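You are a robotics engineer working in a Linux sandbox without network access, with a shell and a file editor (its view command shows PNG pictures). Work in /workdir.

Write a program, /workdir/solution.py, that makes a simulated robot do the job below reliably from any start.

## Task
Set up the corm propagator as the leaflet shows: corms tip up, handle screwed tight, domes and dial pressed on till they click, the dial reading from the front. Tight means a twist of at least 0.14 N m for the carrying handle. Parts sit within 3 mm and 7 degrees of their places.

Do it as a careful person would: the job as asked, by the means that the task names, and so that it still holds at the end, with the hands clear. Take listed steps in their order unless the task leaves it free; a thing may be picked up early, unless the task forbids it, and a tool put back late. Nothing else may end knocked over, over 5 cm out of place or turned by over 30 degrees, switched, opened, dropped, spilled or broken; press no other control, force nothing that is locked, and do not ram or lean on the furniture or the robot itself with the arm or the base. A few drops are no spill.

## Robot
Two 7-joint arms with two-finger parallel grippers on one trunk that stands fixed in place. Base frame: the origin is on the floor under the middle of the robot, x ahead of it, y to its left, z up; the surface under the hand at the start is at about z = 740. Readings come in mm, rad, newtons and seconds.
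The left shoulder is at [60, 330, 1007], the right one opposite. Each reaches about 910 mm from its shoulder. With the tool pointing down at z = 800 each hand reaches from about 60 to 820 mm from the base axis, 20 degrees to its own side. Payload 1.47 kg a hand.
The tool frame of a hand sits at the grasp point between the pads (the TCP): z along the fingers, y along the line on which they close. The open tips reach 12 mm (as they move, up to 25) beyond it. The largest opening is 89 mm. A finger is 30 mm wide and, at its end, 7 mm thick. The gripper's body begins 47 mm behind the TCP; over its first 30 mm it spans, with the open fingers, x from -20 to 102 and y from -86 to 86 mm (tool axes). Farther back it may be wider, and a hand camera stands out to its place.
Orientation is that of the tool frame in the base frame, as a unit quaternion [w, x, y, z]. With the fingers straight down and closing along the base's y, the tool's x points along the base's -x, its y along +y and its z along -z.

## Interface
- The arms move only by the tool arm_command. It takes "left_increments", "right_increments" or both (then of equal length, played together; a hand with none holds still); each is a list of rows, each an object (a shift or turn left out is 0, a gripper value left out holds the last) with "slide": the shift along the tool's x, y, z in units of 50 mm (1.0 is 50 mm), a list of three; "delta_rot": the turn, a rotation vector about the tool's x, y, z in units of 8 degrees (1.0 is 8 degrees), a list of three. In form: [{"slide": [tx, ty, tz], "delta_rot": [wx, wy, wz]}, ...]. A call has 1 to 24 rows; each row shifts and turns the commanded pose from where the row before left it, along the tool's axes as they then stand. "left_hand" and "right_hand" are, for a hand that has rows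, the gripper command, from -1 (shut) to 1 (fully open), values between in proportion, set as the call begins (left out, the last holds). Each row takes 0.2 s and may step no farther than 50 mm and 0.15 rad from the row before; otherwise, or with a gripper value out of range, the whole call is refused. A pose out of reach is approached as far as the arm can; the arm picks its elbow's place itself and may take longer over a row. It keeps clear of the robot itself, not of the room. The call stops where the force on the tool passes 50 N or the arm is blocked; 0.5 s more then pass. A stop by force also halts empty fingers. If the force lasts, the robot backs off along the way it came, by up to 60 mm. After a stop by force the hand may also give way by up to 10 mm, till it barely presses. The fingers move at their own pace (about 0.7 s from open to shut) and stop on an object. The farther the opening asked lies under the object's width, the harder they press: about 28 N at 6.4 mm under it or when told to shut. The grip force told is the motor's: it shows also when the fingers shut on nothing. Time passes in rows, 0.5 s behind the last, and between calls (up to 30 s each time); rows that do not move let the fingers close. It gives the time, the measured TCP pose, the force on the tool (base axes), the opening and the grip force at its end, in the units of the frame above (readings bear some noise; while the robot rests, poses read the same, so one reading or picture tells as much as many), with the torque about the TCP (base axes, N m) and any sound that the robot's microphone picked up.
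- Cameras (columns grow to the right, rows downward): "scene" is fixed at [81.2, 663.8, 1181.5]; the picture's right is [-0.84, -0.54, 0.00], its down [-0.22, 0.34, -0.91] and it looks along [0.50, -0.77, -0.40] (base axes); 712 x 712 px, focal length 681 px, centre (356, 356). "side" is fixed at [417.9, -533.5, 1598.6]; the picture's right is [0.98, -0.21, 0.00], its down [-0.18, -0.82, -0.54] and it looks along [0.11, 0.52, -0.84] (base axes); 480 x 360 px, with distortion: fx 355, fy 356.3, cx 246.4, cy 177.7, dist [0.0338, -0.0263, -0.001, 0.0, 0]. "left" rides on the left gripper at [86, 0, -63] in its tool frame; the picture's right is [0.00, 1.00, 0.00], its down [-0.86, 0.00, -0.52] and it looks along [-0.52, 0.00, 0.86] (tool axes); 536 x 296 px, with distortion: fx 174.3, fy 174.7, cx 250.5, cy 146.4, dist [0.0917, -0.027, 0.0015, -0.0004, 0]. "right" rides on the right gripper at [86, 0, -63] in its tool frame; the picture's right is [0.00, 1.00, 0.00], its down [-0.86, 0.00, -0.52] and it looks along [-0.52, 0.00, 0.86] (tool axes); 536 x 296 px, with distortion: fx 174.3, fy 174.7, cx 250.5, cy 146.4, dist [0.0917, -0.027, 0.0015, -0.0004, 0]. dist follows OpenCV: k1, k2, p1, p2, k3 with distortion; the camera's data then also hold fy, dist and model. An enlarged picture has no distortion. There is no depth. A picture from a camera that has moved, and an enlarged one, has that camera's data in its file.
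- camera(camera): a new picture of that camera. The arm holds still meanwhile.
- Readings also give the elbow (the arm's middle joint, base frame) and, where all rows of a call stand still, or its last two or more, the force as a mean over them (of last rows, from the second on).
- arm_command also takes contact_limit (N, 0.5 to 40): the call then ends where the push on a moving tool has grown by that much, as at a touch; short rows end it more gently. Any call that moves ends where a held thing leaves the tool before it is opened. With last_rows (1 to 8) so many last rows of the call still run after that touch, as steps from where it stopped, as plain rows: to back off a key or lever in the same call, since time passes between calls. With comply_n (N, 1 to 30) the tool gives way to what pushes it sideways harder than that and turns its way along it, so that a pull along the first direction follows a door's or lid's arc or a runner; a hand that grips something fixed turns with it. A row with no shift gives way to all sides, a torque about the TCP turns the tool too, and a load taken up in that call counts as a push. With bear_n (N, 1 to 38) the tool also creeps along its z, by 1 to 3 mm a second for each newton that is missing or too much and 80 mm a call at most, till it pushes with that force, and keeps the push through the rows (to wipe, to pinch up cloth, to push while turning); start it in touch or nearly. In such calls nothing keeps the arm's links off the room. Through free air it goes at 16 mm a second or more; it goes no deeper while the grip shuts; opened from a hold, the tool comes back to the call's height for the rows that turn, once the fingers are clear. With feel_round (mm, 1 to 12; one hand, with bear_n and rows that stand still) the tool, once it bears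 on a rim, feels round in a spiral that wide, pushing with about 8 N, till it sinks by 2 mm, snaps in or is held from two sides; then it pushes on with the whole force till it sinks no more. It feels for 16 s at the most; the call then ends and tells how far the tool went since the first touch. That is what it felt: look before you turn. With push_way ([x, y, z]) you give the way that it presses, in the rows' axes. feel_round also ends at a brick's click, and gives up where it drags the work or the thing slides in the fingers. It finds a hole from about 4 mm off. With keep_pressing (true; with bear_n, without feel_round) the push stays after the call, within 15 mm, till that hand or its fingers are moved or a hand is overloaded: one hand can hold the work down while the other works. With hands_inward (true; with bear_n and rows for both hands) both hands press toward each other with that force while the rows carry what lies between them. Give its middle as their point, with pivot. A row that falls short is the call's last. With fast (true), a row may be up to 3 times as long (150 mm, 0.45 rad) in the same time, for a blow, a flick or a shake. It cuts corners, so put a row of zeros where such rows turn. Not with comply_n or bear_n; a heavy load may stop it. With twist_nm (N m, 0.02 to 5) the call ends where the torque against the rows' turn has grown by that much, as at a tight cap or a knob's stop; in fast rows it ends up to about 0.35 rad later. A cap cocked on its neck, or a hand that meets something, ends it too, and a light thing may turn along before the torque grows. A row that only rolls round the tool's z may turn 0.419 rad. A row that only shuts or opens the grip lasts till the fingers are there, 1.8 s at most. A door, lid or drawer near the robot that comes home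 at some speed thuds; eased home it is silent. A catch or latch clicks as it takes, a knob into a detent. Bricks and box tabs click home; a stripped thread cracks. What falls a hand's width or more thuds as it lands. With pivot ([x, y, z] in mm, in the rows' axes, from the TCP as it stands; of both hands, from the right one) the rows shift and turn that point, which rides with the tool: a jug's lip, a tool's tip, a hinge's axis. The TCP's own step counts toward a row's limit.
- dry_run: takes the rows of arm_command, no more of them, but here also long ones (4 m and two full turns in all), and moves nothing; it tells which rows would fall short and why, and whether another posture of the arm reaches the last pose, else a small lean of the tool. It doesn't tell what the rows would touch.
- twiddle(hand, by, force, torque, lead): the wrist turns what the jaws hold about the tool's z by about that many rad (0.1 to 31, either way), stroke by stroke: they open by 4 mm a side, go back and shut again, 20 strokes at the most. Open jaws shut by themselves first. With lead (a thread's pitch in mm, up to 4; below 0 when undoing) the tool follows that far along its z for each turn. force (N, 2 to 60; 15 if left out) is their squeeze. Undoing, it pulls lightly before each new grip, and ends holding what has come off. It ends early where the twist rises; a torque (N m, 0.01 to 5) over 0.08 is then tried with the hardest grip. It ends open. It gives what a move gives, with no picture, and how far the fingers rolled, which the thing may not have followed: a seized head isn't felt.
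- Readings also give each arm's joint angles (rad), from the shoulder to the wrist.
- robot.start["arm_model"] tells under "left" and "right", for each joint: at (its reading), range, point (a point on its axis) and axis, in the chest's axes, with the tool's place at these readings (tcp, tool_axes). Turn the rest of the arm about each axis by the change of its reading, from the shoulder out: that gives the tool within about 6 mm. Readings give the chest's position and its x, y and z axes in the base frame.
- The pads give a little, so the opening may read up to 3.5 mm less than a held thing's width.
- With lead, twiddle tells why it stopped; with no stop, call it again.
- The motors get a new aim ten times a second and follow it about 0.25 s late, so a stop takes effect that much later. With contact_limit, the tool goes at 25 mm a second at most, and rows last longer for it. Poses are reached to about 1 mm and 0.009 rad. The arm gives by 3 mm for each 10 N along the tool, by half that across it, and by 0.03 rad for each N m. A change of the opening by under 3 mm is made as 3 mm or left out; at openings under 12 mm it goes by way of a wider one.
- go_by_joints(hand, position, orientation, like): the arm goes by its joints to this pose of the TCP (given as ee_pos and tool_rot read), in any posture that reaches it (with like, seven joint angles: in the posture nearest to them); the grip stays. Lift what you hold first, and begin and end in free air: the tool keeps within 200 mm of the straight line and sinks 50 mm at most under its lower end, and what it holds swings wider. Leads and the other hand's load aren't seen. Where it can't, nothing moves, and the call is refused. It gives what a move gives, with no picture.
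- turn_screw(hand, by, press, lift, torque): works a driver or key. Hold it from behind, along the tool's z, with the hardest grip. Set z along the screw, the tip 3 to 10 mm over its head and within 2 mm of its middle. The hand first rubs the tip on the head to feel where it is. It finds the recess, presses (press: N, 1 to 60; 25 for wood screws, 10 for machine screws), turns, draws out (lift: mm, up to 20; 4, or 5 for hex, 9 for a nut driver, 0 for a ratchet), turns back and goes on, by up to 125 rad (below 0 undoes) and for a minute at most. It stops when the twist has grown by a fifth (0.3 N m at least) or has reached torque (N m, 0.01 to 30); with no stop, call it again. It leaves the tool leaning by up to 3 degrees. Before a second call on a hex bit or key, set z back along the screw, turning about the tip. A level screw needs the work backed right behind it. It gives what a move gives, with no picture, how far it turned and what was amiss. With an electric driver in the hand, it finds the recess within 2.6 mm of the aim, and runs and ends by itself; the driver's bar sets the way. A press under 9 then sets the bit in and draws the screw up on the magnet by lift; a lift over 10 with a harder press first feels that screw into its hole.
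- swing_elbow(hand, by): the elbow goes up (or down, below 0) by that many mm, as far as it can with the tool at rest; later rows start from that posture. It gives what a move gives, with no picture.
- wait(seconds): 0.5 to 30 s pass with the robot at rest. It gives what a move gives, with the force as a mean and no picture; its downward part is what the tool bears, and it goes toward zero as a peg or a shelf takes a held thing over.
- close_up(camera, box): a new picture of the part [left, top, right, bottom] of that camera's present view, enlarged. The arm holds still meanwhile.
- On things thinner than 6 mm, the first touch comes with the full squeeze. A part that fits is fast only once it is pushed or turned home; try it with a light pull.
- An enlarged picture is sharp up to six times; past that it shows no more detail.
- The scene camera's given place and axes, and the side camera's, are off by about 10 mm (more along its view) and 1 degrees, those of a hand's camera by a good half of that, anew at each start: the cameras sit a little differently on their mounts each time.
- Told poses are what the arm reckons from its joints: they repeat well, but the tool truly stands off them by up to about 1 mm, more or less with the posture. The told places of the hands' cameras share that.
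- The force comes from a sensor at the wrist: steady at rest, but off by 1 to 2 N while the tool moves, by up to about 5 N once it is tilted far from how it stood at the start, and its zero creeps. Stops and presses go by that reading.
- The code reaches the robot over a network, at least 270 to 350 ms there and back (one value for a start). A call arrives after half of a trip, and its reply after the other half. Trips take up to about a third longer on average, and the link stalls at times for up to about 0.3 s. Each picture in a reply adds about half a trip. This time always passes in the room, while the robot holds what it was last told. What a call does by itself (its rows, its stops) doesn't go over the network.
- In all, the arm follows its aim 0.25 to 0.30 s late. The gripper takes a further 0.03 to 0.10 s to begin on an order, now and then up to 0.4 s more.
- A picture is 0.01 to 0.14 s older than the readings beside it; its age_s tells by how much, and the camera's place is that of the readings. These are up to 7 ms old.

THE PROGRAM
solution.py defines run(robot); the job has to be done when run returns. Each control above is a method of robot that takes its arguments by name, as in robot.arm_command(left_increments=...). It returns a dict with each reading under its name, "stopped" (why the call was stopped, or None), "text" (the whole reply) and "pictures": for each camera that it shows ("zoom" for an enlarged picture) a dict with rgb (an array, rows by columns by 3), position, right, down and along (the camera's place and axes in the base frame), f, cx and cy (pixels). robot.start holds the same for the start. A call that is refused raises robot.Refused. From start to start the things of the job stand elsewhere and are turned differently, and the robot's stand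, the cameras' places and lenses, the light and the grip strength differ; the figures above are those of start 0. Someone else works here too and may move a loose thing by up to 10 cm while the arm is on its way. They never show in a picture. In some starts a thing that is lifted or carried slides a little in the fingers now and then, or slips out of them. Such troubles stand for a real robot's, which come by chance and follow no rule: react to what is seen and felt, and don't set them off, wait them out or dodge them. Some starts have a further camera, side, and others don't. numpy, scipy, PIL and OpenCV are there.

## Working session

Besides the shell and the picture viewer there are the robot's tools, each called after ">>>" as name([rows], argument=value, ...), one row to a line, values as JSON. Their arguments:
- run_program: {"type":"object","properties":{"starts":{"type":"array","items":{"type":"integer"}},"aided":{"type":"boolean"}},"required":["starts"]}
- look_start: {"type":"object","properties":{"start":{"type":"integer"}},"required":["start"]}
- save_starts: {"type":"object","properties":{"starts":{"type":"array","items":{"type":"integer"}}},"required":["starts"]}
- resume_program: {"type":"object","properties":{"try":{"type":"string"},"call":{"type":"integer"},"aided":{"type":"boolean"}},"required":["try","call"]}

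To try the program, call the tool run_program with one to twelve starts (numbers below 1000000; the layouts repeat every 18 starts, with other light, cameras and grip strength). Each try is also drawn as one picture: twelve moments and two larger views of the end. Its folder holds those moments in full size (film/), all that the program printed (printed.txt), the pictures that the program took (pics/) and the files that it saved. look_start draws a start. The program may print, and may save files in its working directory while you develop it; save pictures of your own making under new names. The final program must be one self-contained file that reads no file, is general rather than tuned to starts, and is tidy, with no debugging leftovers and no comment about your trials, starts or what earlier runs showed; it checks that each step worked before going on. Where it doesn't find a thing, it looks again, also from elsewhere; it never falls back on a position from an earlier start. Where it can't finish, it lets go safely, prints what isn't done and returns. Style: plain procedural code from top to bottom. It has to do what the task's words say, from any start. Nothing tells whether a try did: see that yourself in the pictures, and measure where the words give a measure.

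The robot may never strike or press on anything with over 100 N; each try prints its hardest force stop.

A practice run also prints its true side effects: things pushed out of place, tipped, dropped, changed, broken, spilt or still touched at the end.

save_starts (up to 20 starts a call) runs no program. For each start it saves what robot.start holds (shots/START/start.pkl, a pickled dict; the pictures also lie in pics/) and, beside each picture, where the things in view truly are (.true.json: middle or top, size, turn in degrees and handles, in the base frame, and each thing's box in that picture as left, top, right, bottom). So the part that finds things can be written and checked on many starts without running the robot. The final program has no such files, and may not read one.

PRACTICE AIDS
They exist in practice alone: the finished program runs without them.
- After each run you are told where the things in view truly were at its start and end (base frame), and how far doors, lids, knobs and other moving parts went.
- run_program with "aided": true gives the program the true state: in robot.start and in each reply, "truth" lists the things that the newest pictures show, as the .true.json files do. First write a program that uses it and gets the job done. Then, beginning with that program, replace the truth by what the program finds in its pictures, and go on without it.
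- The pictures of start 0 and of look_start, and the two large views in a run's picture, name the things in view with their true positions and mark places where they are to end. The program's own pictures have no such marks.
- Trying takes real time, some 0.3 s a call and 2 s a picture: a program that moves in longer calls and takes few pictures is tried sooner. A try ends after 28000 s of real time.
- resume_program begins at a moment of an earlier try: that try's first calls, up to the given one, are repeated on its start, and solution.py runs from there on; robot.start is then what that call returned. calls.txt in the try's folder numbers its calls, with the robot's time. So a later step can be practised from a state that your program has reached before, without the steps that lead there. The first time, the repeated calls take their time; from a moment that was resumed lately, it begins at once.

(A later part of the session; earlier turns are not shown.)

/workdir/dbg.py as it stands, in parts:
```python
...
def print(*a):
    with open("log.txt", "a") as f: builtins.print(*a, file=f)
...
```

>>> run_program(starts=[110,111,112,113,114,115,116,117,118,119,120,121])

```text
start 110: the program ran to its end; ended at 1295 s after 614 calls; force stops 0; side effects: none; picture: runs/064_start110/film.png
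truly, at the start (base frame, mm): propagator base middle [602.0, 18.0, 756.0], turned -92.0 degrees; green cup middle [561.0, 369.0, 762.0], turned -93.0 degrees; dark corm middle [471.0, 407.0, 761.0], turned -93.0 degrees; black corm label middle [460.0, -185.0, 769.0], turned -90.0 degrees; green cup middle [574.0, 245.0, 762.0], turned 79.0 degrees; pale corm middle [468.0, 355.0, 761.0], turned -93.0 degrees; white corm label middle [503.0, -185.0, 769.0], turned -90.0 degrees; green cup middle [644.0, 365.0, 762.0], turned -93.0 degrees; dark corm middle [463.0, 251.0, 761.0], turned -93.0 degrees; black corm label middle [460.0, -250.0, 769.0], turned -90.0 degrees; green cup middle [648.0, 224.0, 762.0], turned 101.0 degrees; pale corm middle [466.0, 303.0, 761.0], turned -93.0 degrees; white corm label middle [503.0, -250.0, 769.0], turned -90.0 degrees; clear dome middle [577.0, -215.0, 770.0], turned -90.0 degrees; clear dome middle [577.0, -305.0, 770.0], turned -90.0 degrees; clear dome middle [660.0, -215.0, 770.0], turned -90.0 degrees
truly, at the end (base frame, mm): propagator base middle [541.0, 2.0, 756.0], turned -90.0 degrees; green cup middle [599.0, -42.0, 774.0], turned -2.0 degrees; dark corm middle [514.0, 48.0, 798.0], turned -63.0 degrees; black corm label middle [515.0, 103.0, 781.0], turned -90.0 degrees; green cup middle [514.0, -42.0, 774.0], turned 110.0 degrees; pale corm middle [599.0, -43.0, 798.0], turned -23.0 degrees; white corm label middle [598.0, -98.0, 781.0], turned -90.0 degrees; green cup middle [599.0, 47.0, 774.0], turned 107.0 degrees; dark corm middle [598.0, 47.0, 798.0], turned 66.0 degrees; black corm label middle [599.0, 102.0, 781.0], turned -90.0 degrees; green cup middle [515.0, 48.0, 774.0], turned 170.0 degrees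; pale corm middle [515.0, -42.0, 798.0], turned -132.0 degrees; white corm label middle [515.0, -97.0, 781.0], turned -90.0 degrees; clear dome middle [515.0, 48.0, 812.0], turned -81.0 degrees; clear dome middle [514.0, -42.0, 812.0], turned -59.0 degrees; clear dome middle [599.0, 47.0, 812.0], turned -60.0 degrees
All parts are fitted.

start 111: the program ran to its end; ended at 1306 s after 607 calls; force stops 0; side effects: none; picture: runs/064_start111/film.png
truly, at the start (base frame, mm): propagator base middle [627.0, -72.0, 756.0], turned 98.0 degrees; green cup middle [613.0, 276.0, 762.0], turned -82.0 degrees; dark corm middle [518.0, 295.0, 761.0], turned -82.0 degrees; black corm label middle [510.0, -285.0, 769.0], turned -90.0 degrees; green cup middle [643.0, 146.0, 762.0], turned -57.0 degrees; pale corm middle [525.0, 244.0, 761.0], turned -82.0 degrees; white corm label middle [553.0, -285.0, 769.0], turned -90.0 degrees; green cup middle [696.0, 288.0, 762.0], turned -82.0 degrees; dark corm middle [540.0, 141.0, 761.0], turned -82.0 degrees; black corm label middle [510.0, -350.0, 769.0], turned -90.0 degrees; green cup middle [708.0, 199.0, 762.0], turned -82.0 degrees; pale corm middle [533.0, 193.0, 761.0], turned -82.0 degrees; white corm label middle [553.0, -350.0, 769.0], turned -90.0 degrees; clear dome middle [632.0, -333.0, 770.0], turned 8.0 degrees; clear dome middle [627.0, -405.0, 770.0], turned -90.0 degrees; clear dome middle [710.0, -315.0, 770.0], turned -90.0 degrees
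truly, at the end (base frame, mm): propagator base middle [561.0, -51.0, 756.0], turned -90.0 degrees; green cup middle [619.0, -5.0, 774.0], turned 128.0 degrees; dark corm middle [535.0, -5.0, 798.0], turned 178.0 degrees; black corm label middle [534.0, 49.0, 781.0], turned -90.0 degrees; green cup middle [618.0, -95.0, 774.0], turned -16.0 degrees; pale corm middle [536.0, -95.0, 798.0], turned -82.0 degrees; white corm label middle [533.0, -151.0, 781.0], turned -90.0 degrees; green cup middle [535.0, -5.0, 774.0], turned -112.0 degrees; dark corm middle [619.0, -6.0, 798.0], turned 158.0 degrees; black corm label middle [618.0, 49.0, 781.0], turned -90.0 degrees; green cup middle [535.0, -95.0, 774.0], turned -52.0 degrees; pale corm middle [620.0, -95.0, 798.0], turned 39.0 degrees; white corm label middle [618.0, -150.0, 781.0], turned -90.0 degrees; clear dome middle [619.0, -5.0, 812.0], turned 37.0 degrees; clear dome middle [535.0, -5.0, 812.0], turned 27.0 degrees; clear dome middle [618.0, -95.0, 812.0], turned -68.0 degrees
All parts are fitted.

start 112: the program ran to its end; ended at 1338 s after 624 calls; force stops 0; side effects: none; picture: runs/064_start112/film.png
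truly, at the start (base frame, mm): propagator base middle [740.0, -29.0, 756.0], turned -90.0 degrees; green cup middle [674.0, 311.0, 762.0], turned -87.0 degrees; dark corm middle [581.0, 338.0, 761.0], turned -87.0 degrees; black corm label middle [560.0, -235.0, 769.0], turned -90.0 degrees; green cup middle [679.0, 221.0, 762.0], turned -87.0 degrees; pale corm middle [584.0, 286.0, 761.0], turned -87.0 degrees; white corm label middle [603.0, -235.0, 769.0], turned -90.0 degrees; green cup middle [757.0, 315.0, 762.0], turned -87.0 degrees; dark corm middle [590.0, 183.0, 761.0], turned -87.0 degrees; black corm label middle [560.0, -300.0, 769.0], turned -90.0 degrees; green cup middle [762.0, 226.0, 762.0], turned -87.0 degrees; pale corm middle [587.0, 235.0, 761.0], turned -87.0 degrees; white corm label middle [603.0, -300.0, 769.0], turned -90.0 degrees; clear dome middle [677.0, -265.0, 770.0], turned -90.0 degrees; clear dome middle [677.0, -355.0, 770.0], turned -90.0 degrees; clear dome middle [760.0, -265.0, 770.0], turned -90.0 degrees
truly, at the end (base frame, mm): propagator base middle [600.0, -3.0, 756.0], turned -92.0 degrees; green cup middle [659.0, 41.0, 774.0], turned 111.0 degrees; dark corm middle [659.0, 40.0, 798.0], turned 42.0 degrees; black corm label middle [576.0, 98.0, 781.0], turned -92.0 degrees; green cup middle [656.0, -48.0, 774.0], turned 21.0 degrees; pale corm middle [657.0, -49.0, 798.0], turned 31.0 degrees; white corm label middle [569.0, -101.0, 781.0], turned -92.0 degrees; green cup middle [575.0, 43.0, 774.0], turned 162.0 degrees; dark corm middle [575.0, 43.0, 798.0], turned -58.0 degrees; black corm label middle [660.0, 96.0, 781.0], turned -92.0 degrees; green cup middle [573.0, -46.0, 774.0], turned -28.0 degrees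; pale corm middle [573.0, -46.0, 798.0], turned -137.0 degrees; white corm label middle [653.0, -104.0, 781.0], turned -92.0 degrees; clear dome middle [656.0, -48.0, 812.0], turned -83.0 degrees; clear dome middle [575.0, 43.0, 812.0], turned -71.0 degrees; clear dome middle [659.0, 41.0, 812.0], turned -62.0 degrees
All parts are fitted.

start 113: the program ran to its end; ended at 1358 s after 634 calls; force stops 0; side effects: none; picture: runs/064_start113/film.png
truly, at the start (base frame, mm): propagator base middle [676.0, 135.0, 756.0], turned -84.0 degrees; green cup middle [677.0, 465.0, 762.0], turned -90.0 degrees; dark corm middle [585.0, 498.0, 761.0], turned -90.0 degrees; black corm label middle [560.0, -85.0, 769.0], turned -90.0 degrees; green cup middle [677.0, 375.0, 762.0], turned -90.0 degrees; pale corm middle [585.0, 446.0, 761.0], turned -90.0 degrees; white corm label middle [603.0, -85.0, 769.0], turned -90.0 degrees; green cup middle [760.0, 465.0, 762.0], turned -90.0 degrees; dark corm middle [585.0, 342.0, 761.0], turned -90.0 degrees; black corm label middle [560.0, -150.0, 769.0], turned -90.0 degrees; green cup middle [781.0, 325.0, 762.0], turned -28.0 degrees; pale corm middle [585.0, 394.0, 761.0], turned -90.0 degrees; white corm label middle [603.0, -150.0, 769.0], turned -90.0 degrees; clear dome middle [685.0, -103.0, 770.0], turned -77.0 degrees; clear dome middle [677.0, -205.0, 770.0], turned -90.0 degrees; clear dome middle [760.0, -115.0, 770.0], turned -90.0 degrees
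truly, at the end (base frame, mm): propagator base middle [569.0, 98.0, 756.0], turned -91.0 degrees; green cup middle [627.0, 142.0, 774.0], turned 100.0 degrees; dark corm middle [543.0, 143.0, 798.0], turned -62.0 degrees; black corm label middle [629.0, 197.0, 781.0], turned -91.0 degrees; green cup middle [625.0, 52.0, 774.0], turned 9.0 degrees; pale corm middle [625.0, 52.0, 798.0], turned -22.0 degrees; white corm label middle [624.0, -3.0, 781.0], turned -91.0 degrees; green cup middle [541.0, 54.0, 774.0], turned -50.0 degrees; dark corm middle [627.0, 141.0, 798.0], turned 59.0 degrees; black corm label middle [543.0, 198.0, 781.0], turned -91.0 degrees; green cup middle [543.0, 143.0, 774.0], turned -131.0 degrees; pale corm middle [541.0, 54.0, 798.0], turned -140.0 degrees; white corm label middle [541.0, -2.0, 781.0], turned -91.0 degrees; clear dome middle [625.0, 52.0, 812.0], turned -79.0 degrees; clear dome middle [627.0, 142.0, 812.0], turned -180.0 degrees; clear dome middle [541.0, 54.0, 812.0], turned -71.0 degrees
All parts are fitted.

start 114: the program ran to its end; ended at 1338 s after 632 calls; force stops 0; side effects: none; picture: runs/064_start114/film.png
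truly, at the start (base frame, mm): propagator base middle [586.0, -14.0, 756.0], turned -75.0 degrees; green cup middle [577.0, 315.0, 762.0], turned -90.0 degrees; dark corm middle [485.0, 348.0, 761.0], turned -90.0 degrees; black corm label middle [460.0, -235.0, 769.0], turned -90.0 degrees; green cup middle [577.0, 225.0, 762.0], turned -90.0 degrees; pale corm middle [485.0, 296.0, 761.0], turned -90.0 degrees; white corm label middle [503.0, -235.0, 769.0], turned -90.0 degrees; green cup middle [660.0, 315.0, 762.0], turned -90.0 degrees; dark corm middle [485.0, 192.0, 761.0], turned -90.0 degrees; black corm label middle [460.0, -300.0, 769.0], turned -90.0 degrees; green cup middle [647.0, 190.0, 762.0], turned -112.0 degrees; pale corm middle [485.0, 244.0, 761.0], turned -90.0 degrees; white corm label middle [503.0, -300.0, 769.0], turned -90.0 degrees; clear dome middle [577.0, -265.0, 770.0], turned -90.0 degrees; clear dome middle [577.0, -355.0, 770.0], turned -90.0 degrees; clear dome middle [667.0, -245.0, 770.0], turned -131.0 degrees
truly, at the end (base frame, mm): propagator base middle [534.0, 1.0, 756.0], turned -87.0 degrees; green cup middle [509.0, -44.0, 774.0], turned -67.0 degrees; dark corm middle [506.0, 46.0, 798.0], turned -177.0 degrees; black corm label middle [501.0, 100.0, 781.0], turned -87.0 degrees; green cup middle [588.0, 49.0, 774.0], turned 123.0 degrees; pale corm middle [509.0, -44.0, 798.0], turned -126.0 degrees; white corm label middle [511.0, -100.0, 781.0], turned -87.0 degrees; green cup middle [594.0, -40.0, 774.0], turned 3.0 degrees; dark corm middle [588.0, 49.0, 798.0], turned 164.0 degrees; black corm label middle [586.0, 104.0, 781.0], turned -87.0 degrees; green cup middle [505.0, 45.0, 774.0], turned -139.0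 degrees; pale corm middle [594.0, -40.0, 798.0], turned 4.0 degrees; white corm label middle [597.0, -95.0, 781.0], turned -87.0 degrees; clear dome middle [588.0, 49.0, 812.0], turned -67.0 degrees; clear dome middle [594.0, -40.0, 812.0], turned -66.0 degrees; clear dome middle [509.0, -44.0, 812.0], turned -108.0 degrees
All parts are fitted.

start 115: the program ran to its end; ended at 1273 s after 598 calls; force stops 0; side effects: none; picture: runs/064_start115/film.png
truly, at the start (base frame, mm): propagator base middle [555.0, 87.0, 756.0], turned -93.0 degrees; green cup middle [522.0, 402.0, 762.0], turned -89.0 degrees; dark corm middle [429.0, 434.0, 761.0], turned -89.0 degrees; black corm label middle [410.0, -135.0, 769.0], turned -90.0 degrees; green cup middle [523.0, 312.0, 762.0], turned -89.0 degrees; pale corm middle [430.0, 382.0, 761.0], turned -89.0 degrees; white corm label middle [453.0, -135.0, 769.0], turned -90.0 degrees; green cup middle [605.0, 403.0, 762.0], turned -89.0 degrees; dark corm middle [431.0, 278.0, 761.0], turned -89.0 degrees; black corm label middle [410.0, -200.0, 769.0], turned -90.0 degrees; green cup middle [630.0, 319.0, 762.0], turned -34.0 degrees; pale corm middle [431.0, 330.0, 761.0], turned -89.0 degrees; white corm label middle [453.0, -200.0, 769.0], turned -90.0 degrees; clear dome middle [527.0, -165.0, 770.0], turned -90.0 degrees; clear dome middle [527.0, -255.0, 770.0], turned -90.0 degrees; clear dome middle [610.0, -165.0, 770.0], turned -90.0 degrees
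truly, at the end (base frame, mm): propagator base middle [531.0, 50.0, 756.0], turned -89.0 degrees; green cup middle [589.0, 7.0, 774.0], turned -8.0 degrees; dark corm middle [587.0, 96.0, 798.0], turned -78.0 degrees; black corm label middle [585.0, 151.0, 781.0], turned -89.0 degrees; green cup middle [587.0, 96.0, 774.0], turned 112.0 degrees; pale corm middle [506.0, 5.0, 798.0], turned -139.0 degrees; white corm label middle [589.0, -48.0, 781.0], turned -89.0 degrees; green cup middle [504.0, 5.0, 774.0], turned -79.0 degrees; dark corm middle [504.0, 96.0, 798.0], turned -50.0 degrees; black corm label middle [501.0, 150.0, 781.0], turned -89.0 degrees; green cup middle [503.0, 95.0, 774.0], turned -144.0 degrees; pale corm middle [589.0, 8.0, 798.0], turned -8.0 degrees; white corm label middle [504.0, -49.0, 781.0], turned -89.0 degrees; clear dome middle [504.0, 5.0, 812.0], turned -70.0 degrees; clear dome middle [503.0, 95.0, 812.0], turned -80.0 degrees; clear dome middle [587.0, 96.0, 812.0], turned -69.0 degrees
All parts are fitted.

start 116: the program ran to its end; ended at 1295 s after 596 calls; force stops 0; side effects: none; picture: runs/064_start116/film.png
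truly, at the start (base frame, mm): propagator base middle [575.0, 95.0, 756.0], turned -87.0 degrees; green cup middle [577.0, 415.0, 762.0], turned -90.0 degrees; dark corm middle [485.0, 448.0, 761.0], turned -90.0 degrees; black corm label middle [460.0, -135.0, 769.0], turned -90.0 degrees; green cup middle [579.0, 269.0, 762.0], turned 146.0 degrees; pale corm middle [485.0, 396.0, 761.0], turned -90.0 degrees; white corm label middle [503.0, -135.0, 769.0], turned -90.0 degrees; green cup middle [660.0, 415.0, 762.0], turned -90.0 degrees; dark corm middle [485.0, 292.0, 761.0], turned -90.0 degrees; black corm label middle [460.0, -200.0, 769.0], turned -90.0 degrees; green cup middle [669.0, 313.0, 762.0], turned 178.0 degrees; pale corm middle [485.0, 344.0, 761.0], turned -90.0 degrees; white corm label middle [503.0, -200.0, 769.0], turned -90.0 degrees; clear dome middle [577.0, -165.0, 770.0], turned -90.0 degrees; clear dome middle [577.0, -255.0, 770.0], turned -90.0 degrees; clear dome middle [660.0, -165.0, 770.0], turned -90.0 degrees
truly, at the end (base frame, mm): propagator base middle [537.0, 49.0, 756.0], turned -90.0 degrees; green cup middle [594.0, 4.0, 774.0], turned 0.0 degrees; dark corm middle [595.0, 94.0, 798.0], turned 41.0 degrees; black corm label middle [594.0, 149.0, 781.0], turned -90.0 degrees; green cup middle [510.0, 4.0, 774.0], turned 176.0 degrees; pale corm middle [510.0, 5.0, 798.0], turned -130.0 degrees; white corm label middle [592.0, -52.0, 781.0], turned -90.0 degrees; green cup middle [511.0, 95.0, 774.0], turned -40.0 degrees; dark corm middle [511.0, 94.0, 798.0], turned -50.0 degrees; black corm label middle [510.0, 149.0, 781.0], turned -90.0 degrees; green cup middle [595.0, 94.0, 774.0], turned 18.0 degrees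; pale corm middle [594.0, 5.0, 798.0], turned -11.0 degrees; white corm label middle [508.0, -52.0, 781.0], turned -90.0 degrees; clear dome middle [511.0, 95.0, 812.0], turned -90.0 degrees; clear dome middle [510.0, 4.0, 812.0], turned -60.0 degrees; clear dome middle [595.0, 94.0, 812.0], turned -70.0 degrees
All parts are fitted.

start 117: the program ran to its end; ended at 1279 s after 602 calls; force stops 0; side effects: none; picture: runs/064_start117/film.png
truly, at the start (base frame, mm): propagator base middle [607.0, 27.0, 756.0], turned -76.0 degrees; green cup middle [558.0, 356.0, 762.0], turned -89.0 degrees; dark corm middle [466.0, 388.0, 761.0], turned -89.0 degrees; black corm label middle [460.0, -185.0, 769.0], turned -90.0 degrees; green cup middle [579.0, 234.0, 762.0], turned 3.0 degrees; pale corm middle [467.0, 336.0, 761.0], turned -89.0 degrees; white corm label middle [503.0, -185.0, 769.0], turned -90.0 degrees; green cup middle [641.0, 357.0, 762.0], turned -89.0 degrees; dark corm middle [468.0, 232.0, 761.0], turned -89.0 degrees; black corm label middle [460.0, -250.0, 769.0], turned -90.0 degrees; green cup middle [658.0, 237.0, 762.0], turned -40.0 degrees; pale corm middle [467.0, 284.0, 761.0], turned -89.0 degrees; white corm label middle [503.0, -250.0, 769.0], turned -90.0 degrees; clear dome middle [577.0, -215.0, 770.0], turned -90.0 degrees; clear dome middle [577.0, -305.0, 770.0], turned -90.0 degrees; clear dome middle [660.0, -215.0, 770.0], turned -90.0 degrees
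truly, at the end (base frame, mm): propagator base middle [537.0, 1.0, 756.0], turned -91.0 degrees; green cup middle [594.0, -44.0, 774.0], turned 0.0 degrees; dark corm middle [595.0, 46.0, 798.0], turned 40.0 degrees; black corm label middle [512.0, 102.0, 781.0], turned -91.0 degrees; green cup middle [511.0, 47.0, 774.0], turned 62.0 degrees; pale corm middle [509.0, -43.0, 798.0], turned -130.0 degrees; white corm label middle [591.0, -100.0, 781.0], turned -91.0 degrees; green cup middle [595.0, 46.0, 774.0], turned 109.0 degrees; dark corm middle [511.0, 47.0, 798.0], turned -50.0 degrees; black corm label middle [594.0, 100.0, 781.0], turned -91.0 degrees; green cup middle [510.0, -43.0, 774.0], turned -10.0 degrees; pale corm middle [594.0, -44.0, 798.0], turned 0.0 degrees; white corm label middle [508.0, -99.0, 781.0], turned -91.0 degrees; clear dome middle [511.0, 47.0, 812.0], turned -81.0 degrees; clear dome middle [510.0, -43.0, 812.0], turned -60.0 degrees; clear dome middle [595.0, 46.0, 812.0], turned -62.0 degrees
All parts are fitted.

start 118: the program ran to its end; ended at 1371 s after 610 calls; force stops 0; side effects: none; picture: runs/064_start118/film.png
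truly, at the start (base frame, mm): propagator base middle [630.0, 9.0, 756.0], turned 87.0 degrees; green cup middle [623.0, 360.0, 762.0], turned -94.0 degrees; dark corm middle [533.0, 399.0, 761.0], turned -94.0 degrees; black corm label middle [510.0, -185.0, 769.0], turned -90.0 degrees; green cup middle [617.0, 270.0, 762.0], turned -94.0 degrees; pale corm middle [530.0, 347.0, 761.0], turned -94.0 degrees; white corm label middle [553.0, -185.0, 769.0], turned -90.0 degrees; green cup middle [705.0, 354.0, 762.0], turned -94.0 degrees; dark corm middle [523.0, 243.0, 761.0], turned -94.0 degrees; black corm label middle [510.0, -250.0, 769.0], turned -90.0 degrees; green cup middle [700.0, 264.0, 762.0], turned -94.0 degrees; pale corm middle [526.0, 295.0, 761.0], turned -94.0 degrees; white corm label middle [553.0, -250.0, 769.0], turned -90.0 degrees; clear dome middle [627.0, -215.0, 770.0], turned -90.0 degrees; clear dome middle [627.0, -305.0, 770.0], turned -90.0 degrees; clear dome middle [710.0, -215.0, 770.0], turned -90.0 degrees
truly, at the end (base frame, mm): propagator base middle [558.0, 0.0, 756.0], turned -92.0 degrees; green cup middle [530.0, -43.0, 774.0], turned -75.0 degrees; dark corm middle [533.0, 46.0, 798.0], turned -64.0 degrees; black corm label middle [534.0, 101.0, 781.0], turned -92.0 degrees; green cup middle [613.0, -46.0, 774.0], turned 6.0 degrees; pale corm middle [614.0, -46.0, 798.0], turned -16.0 degrees; white corm label middle [527.0, -99.0, 781.0], turned -92.0 degrees; green cup middle [533.0, 46.0, 774.0], turned -34.0 degrees; dark corm middle [615.0, 43.0, 798.0], turned 64.0 degrees; black corm label middle [617.0, 98.0, 781.0], turned -92.0 degrees; green cup middle [616.0, 44.0, 774.0], turned 114.0 degrees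; pale corm middle [530.0, -43.0, 798.0], turned -136.0 degrees; white corm label middle [611.0, -102.0, 781.0], turned -92.0 degrees; clear dome middle [613.0, -46.0, 812.0], turned -82.0 degrees; clear dome middle [533.0, 46.0, 812.0], turned -70.0 degrees; clear dome middle [616.0, 44.0, 812.0], turned -62.0 degrees
All parts are fitted.

start 119: the program ran to its end; ended at 1308 s after 609 calls; force stops 0; side effects: none; picture: runs/064_start119/film.png
truly, at the start (base frame, mm): propagator base middle [722.0, 34.0, 756.0], turned -83.0 degrees; green cup middle [677.0, 365.0, 762.0], turned -90.0 degrees; dark corm middle [585.0, 398.0, 761.0], turned -90.0 degrees; black corm label middle [560.0, -185.0, 769.0], turned -90.0 degrees; green cup middle [677.0, 275.0, 762.0], turned -90.0 degrees; pale corm middle [585.0, 346.0, 761.0], turned -90.0 degrees; white corm label middle [603.0, -185.0, 769.0], turned -90.0 degrees; green cup middle [760.0, 365.0, 762.0], turned -90.0 degrees; dark corm middle [585.0, 242.0, 761.0], turned -90.0 degrees; black corm label middle [560.0, -250.0, 769.0], turned -90.0 degrees; green cup middle [746.0, 227.0, 762.0], turned -91.0 degrees; pale corm middle [585.0, 294.0, 761.0], turned -90.0 degrees; white corm label middle [603.0, -250.0, 769.0], turned -90.0 degrees; clear dome middle [677.0, -215.0, 770.0], turned -90.0 degrees; clear dome middle [677.0, -305.0, 770.0], turned -90.0 degrees; clear dome middle [760.0, -215.0, 770.0], turned -90.0 degrees
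truly, at the end (base frame, mm): propagator base middle [572.0, 3.0, 756.0], turned -92.0 degrees; green cup middle [630.0, 46.0, 774.0], turned 77.0 degrees; dark corm middle [547.0, 50.0, 798.0], turned -63.0 degrees; black corm label middle [549.0, 104.0, 781.0], turned -92.0 degrees; green cup middle [627.0, -43.0, 774.0], turned 23.0 degrees; pale corm middle [627.0, -43.0, 798.0], turned -2.0 degrees; white corm label middle [542.0, -96.0, 781.0], turned -92.0 degrees; green cup middle [547.0, 49.0, 774.0], turned 157.0 degrees; dark corm middle [629.0, 46.0, 798.0], turned 67.0 degrees; black corm label middle [632.0, 101.0, 781.0], turned -92.0 degrees; green cup middle [543.0, -41.0, 774.0], turned -56.0 degrees; pale corm middle [544.0, -40.0, 798.0], turned -141.0 degrees; white corm label middle [625.0, -98.0, 781.0], turned -92.0 degrees; clear dome middle [630.0, 46.0, 812.0], turned -62.0 degrees; clear dome middle [627.0, -43.0, 812.0], turned -69.0 degrees; clear dome middle [543.0, -41.0, 812.0], turned -72.0 degrees
All parts are fitted.

start 120: the program ran to its end; ended at 1358 s after 623 calls; force stops 1, the hardest at 50 N; side effects: none; picture: runs/064_start120/film.png
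truly, at the start (base frame, mm): propagator base middle [656.0, 66.0, 756.0], turned -93.0 degrees; green cup middle [619.0, 422.0, 762.0], turned -84.0 degrees; dark corm middle [524.0, 445.0, 761.0], turned -84.0 degrees; black corm label middle [510.0, -135.0, 769.0], turned -90.0 degrees; green cup middle [628.0, 332.0, 762.0], turned -84.0 degrees; pale corm middle [529.0, 394.0, 761.0], turned -84.0 degrees; white corm label middle [553.0, -135.0, 769.0], turned -90.0 degrees; green cup middle [701.0, 430.0, 762.0], turned -84.0 degrees; dark corm middle [539.0, 290.0, 761.0], turned -84.0 degrees; black corm label middle [510.0, -200.0, 769.0], turned -90.0 degrees; green cup middle [708.0, 317.0, 762.0], turned 99.0 degrees; pale corm middle [534.0, 342.0, 761.0], turned -84.0 degrees; white corm label middle [553.0, -200.0, 769.0], turned -90.0 degrees; clear dome middle [627.0, -165.0, 770.0], turned -90.0 degrees; clear dome middle [627.0, -255.0, 770.0], turned -90.0 degrees; clear dome middle [710.0, -165.0, 770.0], turned -90.0 degrees
truly, at the end (base frame, mm): propagator base middle [561.0, 47.0, 756.0], turned -90.0 degrees; green cup middle [617.0, 93.0, 774.0], turned 46.0 degrees; dark corm middle [534.0, 93.0, 798.0], turned -64.0 degrees; black corm label middle [617.0, 147.0, 781.0], turned -90.0 degrees; green cup middle [534.0, 3.0, 774.0], turned -124.0 degrees; pale corm middle [534.0, 2.0, 798.0], turned -132.0 degrees; white corm label middle [618.0, -53.0, 781.0], turned -90.0 degrees; green cup middle [619.0, 3.0, 774.0], turned 6.0 degrees; dark corm middle [618.0, 93.0, 798.0], turned 56.0 degrees; black corm label middle [532.0, 147.0, 781.0], turned -90.0 degrees; green cup middle [534.0, 93.0, 774.0], turned 159.0 degrees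; pale corm middle [619.0, 2.0, 798.0], turned -4.0 degrees; white corm label middle [534.0, -53.0, 781.0], turned -90.0 degrees; clear dome middle [617.0, 93.0, 812.0], turned -70.0 degrees; clear dome middle [534.0, 93.0, 812.0], turned -81.0 degrees; clear dome middle [534.0, 3.0, 812.0], turned -70.0 degrees
All parts are fitted.

start 121: the program ran to its end; ended at 1320 s after 607 calls; force stops 0; side effects: none; picture: runs/064_start121/film.png
truly, at the start (base frame, mm): propagator base middle [640.0, 84.0, 756.0], turned -98.0 degrees; green cup middle [626.0, 410.0, 762.0], turned -88.0 degrees; dark corm middle [533.0, 440.0, 761.0], turned -88.0 degrees; black corm label middle [510.0, -135.0, 769.0], turned -90.0 degrees; green cup middle [625.0, 297.0, 762.0], turned 114.0 degrees; pale corm middle [535.0, 388.0, 761.0], turned -88.0 degrees; white corm label middle [553.0, -135.0, 769.0], turned -90.0 degrees; green cup middle [709.0, 412.0, 762.0], turned -88.0 degrees; dark corm middle [538.0, 284.0, 761.0], turned -88.0 degrees; black corm label middle [510.0, -200.0, 769.0], turned -90.0 degrees; green cup middle [733.0, 338.0, 762.0], turned -112.0 degrees; pale corm middle [536.0, 336.0, 761.0], turned -88.0 degrees; white corm label middle [553.0, -200.0, 769.0], turned -90.0 degrees; clear dome middle [627.0, -165.0, 770.0], turned -90.0 degrees; clear dome middle [627.0, -255.0, 770.0], turned -90.0 degrees; clear dome middle [710.0, -165.0, 770.0], turned -90.0 degrees
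truly, at the end (base frame, mm): propagator base middle [564.0, 52.0, 756.0], turned -88.0 degrees; green cup middle [623.0, 9.0, 774.0], turned 4.0 degrees; dark corm middle [620.0, 99.0, 798.0], turned 44.0 degrees; black corm label middle [618.0, 153.0, 781.0], turned -88.0 degrees; green cup middle [538.0, 6.0, 774.0], turned 115.0 degrees; pale corm middle [539.0, 6.0, 798.0], turned -134.0 degrees; white corm label middle [624.0, -46.0, 781.0], turned -88.0 degrees; green cup middle [619.0, 99.0, 774.0], turned 86.0 degrees; dark corm middle [536.0, 96.0, 798.0], turned -47.0 degrees; black corm label middle [532.0, 151.0, 781.0], turned -88.0 degrees; green cup middle [535.0, 96.0, 774.0], turned 139.0 degrees; pale corm middle [622.0, 10.0, 798.0], turned -6.0 degrees; white corm label middle [540.0, -49.0, 781.0], turned -88.0 degrees; clear dome middle [619.0, 99.0, 812.0], turned -67.0 degrees; clear dome middle [535.0, 96.0, 812.0], turned -79.0 degrees; clear dome middle [538.0, 6.0, 812.0], turned -73.0 degrees
All parts are fitted.
```

```bash
cd /workdir && python3 lastpics.py 064 0 6 v/l1.png; python3 lastpics.py 064 6 6 v/l2.png; cat lastpics.py; ls runs/064_start120 | head; head -c 1500 runs/064_start120/calls.txt; grep -n -i -E "force|50" runs/064_start120/calls.txt | cut -c1-250 | head -20
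```

```text
import sys,glob,cv2,numpy as np
runs=sorted(glob.glob(f'runs/{sys.argv[1]}_start*'),key=lambda r:int(r.split('start')[-1]))
a,b=int(sys.argv[2]),int(sys.argv[3])
ims=[]
for r in runs[a:b]:
    p=sorted(glob.glob(r+'/pics/*_zoom.png'),key=lambda f:int(f.split('/')[-1].split('_')[0]))[-1]
    i=cv2.imread(p)[::-1,::-1].copy(); h,w=i.shape[:2]
    i=cv2.resize(i[:, w//6:w-w//6],None,fx=1.5,fy=1.5,interpolation=cv2.INTER_CUBIC)
    cv2.putText(i,r.split('start')[-1],(4,22),0,0.8,(255,255,0),2); ims.append(i)
h=max(i.shape[0] for i in ims); w=max(i.shape[1] for i in ims); cols=3; rows=(len(ims)+cols-1)//cols
M=np.zeros((rows*h,cols*w,3),np.uint8)
for k,i in enumerate(ims):
    r,c=divmod(k,cols); M[r*h:r*h+i.shape[0],c*w:c*w+i.shape[1]]=i
cv2.imwrite(sys.argv[4],M)
calls.txt
film
film.png
pics
printed.txt
solution.py
1 2.5 s go_by_joints
2 4.1 s go_by_joints
3 10.0 s arm_command
4 15.5 s arm_command
5 17.2 s arm_command
6 19.2 s go_by_joints
7 20.7 s arm_command
8 21.2 s close_up
9 23.8 s arm_command
10 25.3 s arm_command
11 25.7 s close_up
12 26.4 s close_up
13 32.7 s arm_command
14 34.7 s arm_command
15 35.1 s close_up
16 38.0 s arm_command
17 40.4 s go_by_joints
18 42.7 s arm_command
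19 43.1 s close_up
20 46.4 s arm_command
21 48.1 s arm_command
22 51.8 s go_by_joints
23 53.3 s arm_command
24 53.7 s close_up
25 56.4 s arm_command
26 58.0 s arm_command
27 58.4 s close_up
28 59.0 s close_up
29 65.2 s arm_command
30 67.6 s arm_command
31 67.9 s close_up
32 70.9 s arm_command
33 73.7 s go_by_joints
34 76.0 s arm_command
35 76.3 s close_up
36 78.5 s arm_command
37 80.5 s arm_command
38 81.0 s close_up
39 84.8 s go_by_joints
40 87.0 s arm_command
41 89.6 s arm_command
42 91.2 s arm_command
43 91.7 s close_up
44 98.3 s go_by_joints
45 99.8 s arm_command
46 102.5 s arm_command
47 102.8 s close_up
48 104.6 s arm_command
49 107.4 s arm_command
50 109.2 s arm_command
51 112.3 s arm_command
52 114.0 s arm_command
53 115.7 s arm_command
54 118.4 s arm_command
55 124.7 s go_by_joints
56 126.2 s arm_command
57 126.5 s close_up
58 128.5 s go_by_joints
59 130.1 s arm_command
60 131.9 s go_by_joints
61 133.3 s arm_command
62 133.8 s close_up
63 137.4 s arm_command
64 139.4 s arm_command
65 139.8 s close_up
66 142.3 s arm_command
67 143.8 s arm_command
68 145.3 s arm_command
69 148.3 s arm_command
70 15050:50 109.2 s arm_command
70:70 150.2 s arm_command
122:122 350.7 s arm_command
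150:150 408.7 s arm_command
196:196 500.9 s arm_command
197:197 502.8 s arm_command
198:198 504.5 s arm_command
199:199 506.6 s arm_command
200:200 508.6 s arm_command
220:220 550.9 s arm_command
250:250 606.6 s arm_command
273:273 650.5 s arm_command
274:274 650.9 s close_up
350:350 804.2 s arm_command
450:450 1010.7 s arm_command
500:500 1108.9 s arm_command
501:501 1110.9 s arm_command
502:502 1116.6 s arm_command
503:503 1120.0 s arm_command
504:504 1120.3 s close_upTraceback (most recent call last):
  File "/workdir/lastpics.py", line 10, in <module>
    h=max(i.shape[0] for i in ims); w=max(i.shape[1] for i in ims); cols=3; rows=(len(ims)+cols-1)//cols
ValueError: max() iterable argument is empty
```

View /workdir/v/l1.png

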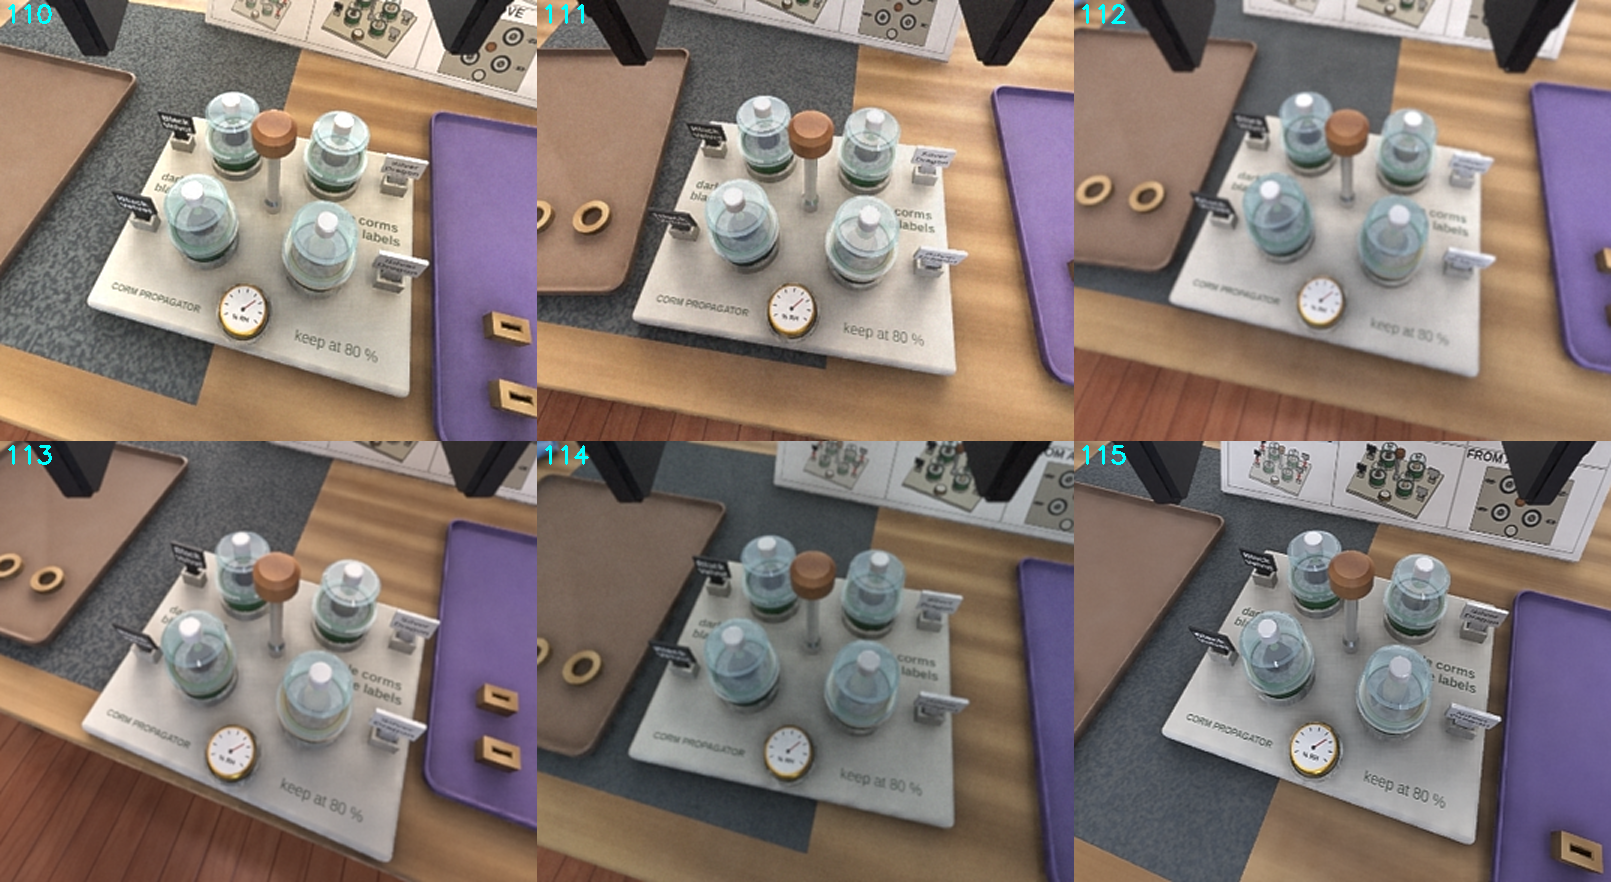

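```bash
cd /workdir && python3 lastpics.py 064 6 12 v/l2.png; cat runs/064_start120/printed.txt; python3 - <<'E'
import re
def load(r):
    return [(int(l.split()[0]),float(l.split()[1]),l.split()[3]) for l in open(f'runs/{r}/calls.txt')]
c=load('064_start120')
prev=0
s=''
for n,t,k in c:
    if n<=260: s+=f"{n}:{ {'arm_command':'a','close_up':'C','go_by_joints':'J'}.get(k,k)}{t-prev:.1f} "
    prev=t
print(s)
E
ls runs/064_start120/film
```

```text
All parts are fitted.
1:J2.5 2:J1.6 3:a5.9 4:a5.5 5:a1.7 6:J2.0 7:a1.5 8:C0.5 9:a2.6 10:a1.5 11:C0.4 12:C0.7 13:a6.3 14:a2.0 15:C0.4 16:a2.9 17:J2.4 18:a2.3 19:C0.4 20:a3.3 21:a1.7 22:J3.7 23:a1.5 24:C0.4 25:a2.7 26:a1.6 27:C0.4 28:C0.6 29:a6.2 30:a2.4 31:C0.3 32:a3.0 33:J2.8 34:a2.3 35:C0.3 36:a2.2 37:a2.0 38:C0.5 39:J3.8 40:a2.2 41:a2.6 42:a1.6 43:C0.5 44:J6.6 45:a1.5 46:a2.7 47:C0.3 48:a1.8 49:a2.8 50:a1.8 51:a3.1 52:a1.7 53:a1.7 54:a2.7 55:J6.3 56:a1.5 57:C0.3 58:J2.0 59:a1.6 60:J1.8 61:a1.4 62:C0.5 63:a3.6 64:a2.0 65:C0.4 66:a2.5 67:a1.5 68:a1.5 69:a3.0 70:a1.9 71:a1.7 72:a2.1 73:a2.0 74:a5.7 75:C0.3 76:C0.8 77:a2.2 78:a1.8 79:a1.5 80:a1.5 81:a3.1 82:a7.3 83:a4.5 84:a1.6 85:twiddle48.1 86:twiddle45.1 87:a1.5 88:a2.1 89:a2.0 90:J3.6 91:a1.5 92:C0.5 93:J3.2 94:a2.2 95:C0.3 96:a4.2 97:a2.9 98:C0.4 99:a2.0 100:a1.5 101:a1.6 102:a1.5 103:a2.8 104:a1.8 105:a1.8 106:a2.1 107:a2.0 108:a4.7 109:a1.6 110:C0.4 111:C0.7 112:a2.0 113:a1.7 114:a3.0 115:a3.2 116:a1.5 117:a1.7 118:a2.1 119:C0.4 120:a2.9 121:J2.2 122:a1.6 123:a2.4 124:a1.8 125:C0.4 126:a3.6 127:a2.6 128:C0.5 129:a3.9 130:a2.5 131:C0.4 132:J4.1 133:a1.5 134:a3.3 135:C0.4 136:a2.2 137:a1.4 138:a1.6 139:a2.9 140:a1.9 141:a1.7 142:a2.1 143:a2.1 144:a5.8 145:a2.3 146:C0.4 147:C0.9 148:a2.2 149:a1.6 150:a1.5 151:a4.0 152:a1.5 153:a1.8 154:a2.1 155:C0.4 156:a2.9 157:J3.6 158:a1.5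 159:C0.3 160:J3.6 161:a1.4 162:a2.8 163:C0.3 164:a2.3 165:a1.6 166:a2.8 167:a1.7 168:a1.7 169:a2.1 170:a2.1 171:a5.3 172:a1.5 173:C0.4 174:C1.0 175:a2.1 176:a1.7 177:a1.5 178:a3.7 179:a1.4 180:a1.7 181:a2.1 182:C0.4 183:a2.7 184:J5.3 185:a1.6 186:C0.3 187:J3.3 188:a1.5 189:a2.7 190:C0.4 191:a2.2 192:a1.6 193:a1.5 194:a1.5 195:a1.5 196:a2.8 197:a1.9 198:a1.7 199:a2.1 200:a2.0 201:a5.7 202:a2.3 203:a1.6 204:C0.4 205:C1.2 206:a2.3 207:a1.7 208:a1.4 209:a3.7 210:a1.5 211:a1.7 212:a2.3 213:C0.5 214:a2.8 215:J3.0 216:a2.3 217:C0.3 218:J3.6 219:a1.5 220:a2.5 221:C0.4 222:a2.2 223:a1.5 224:a1.5 225:a2.9 226:a1.7 227:a1.9 228:a2.0 229:a2.0 230:a4.3 231:a1.6 232:C0.4 233:C1.2 234:a2.3 235:a1.7 236:a1.5 237:a1.5 238:a1.5 239:a1.5 240:a4.0 241:a1.5 242:a1.7 243:a2.1 244:C0.4 245:a2.8 246:J2.7 247:a1.6 248:C0.3 249:a2.3 250:a2.7 251:C0.4 252:a2.0 253:a1.4 254:a1.6 255:a1.4 256:a1.5 257:a1.6 258:a2.9 259:a1.7 260:a1.7 
00_0s.png
01_38s.png
02_76s.png
03_118s.png
04_173s.png
05_330s.png
06_454s.png
07_627s.png
08_861s.png
09_1007s.png
10_1179s.png
11_1358s.png
```

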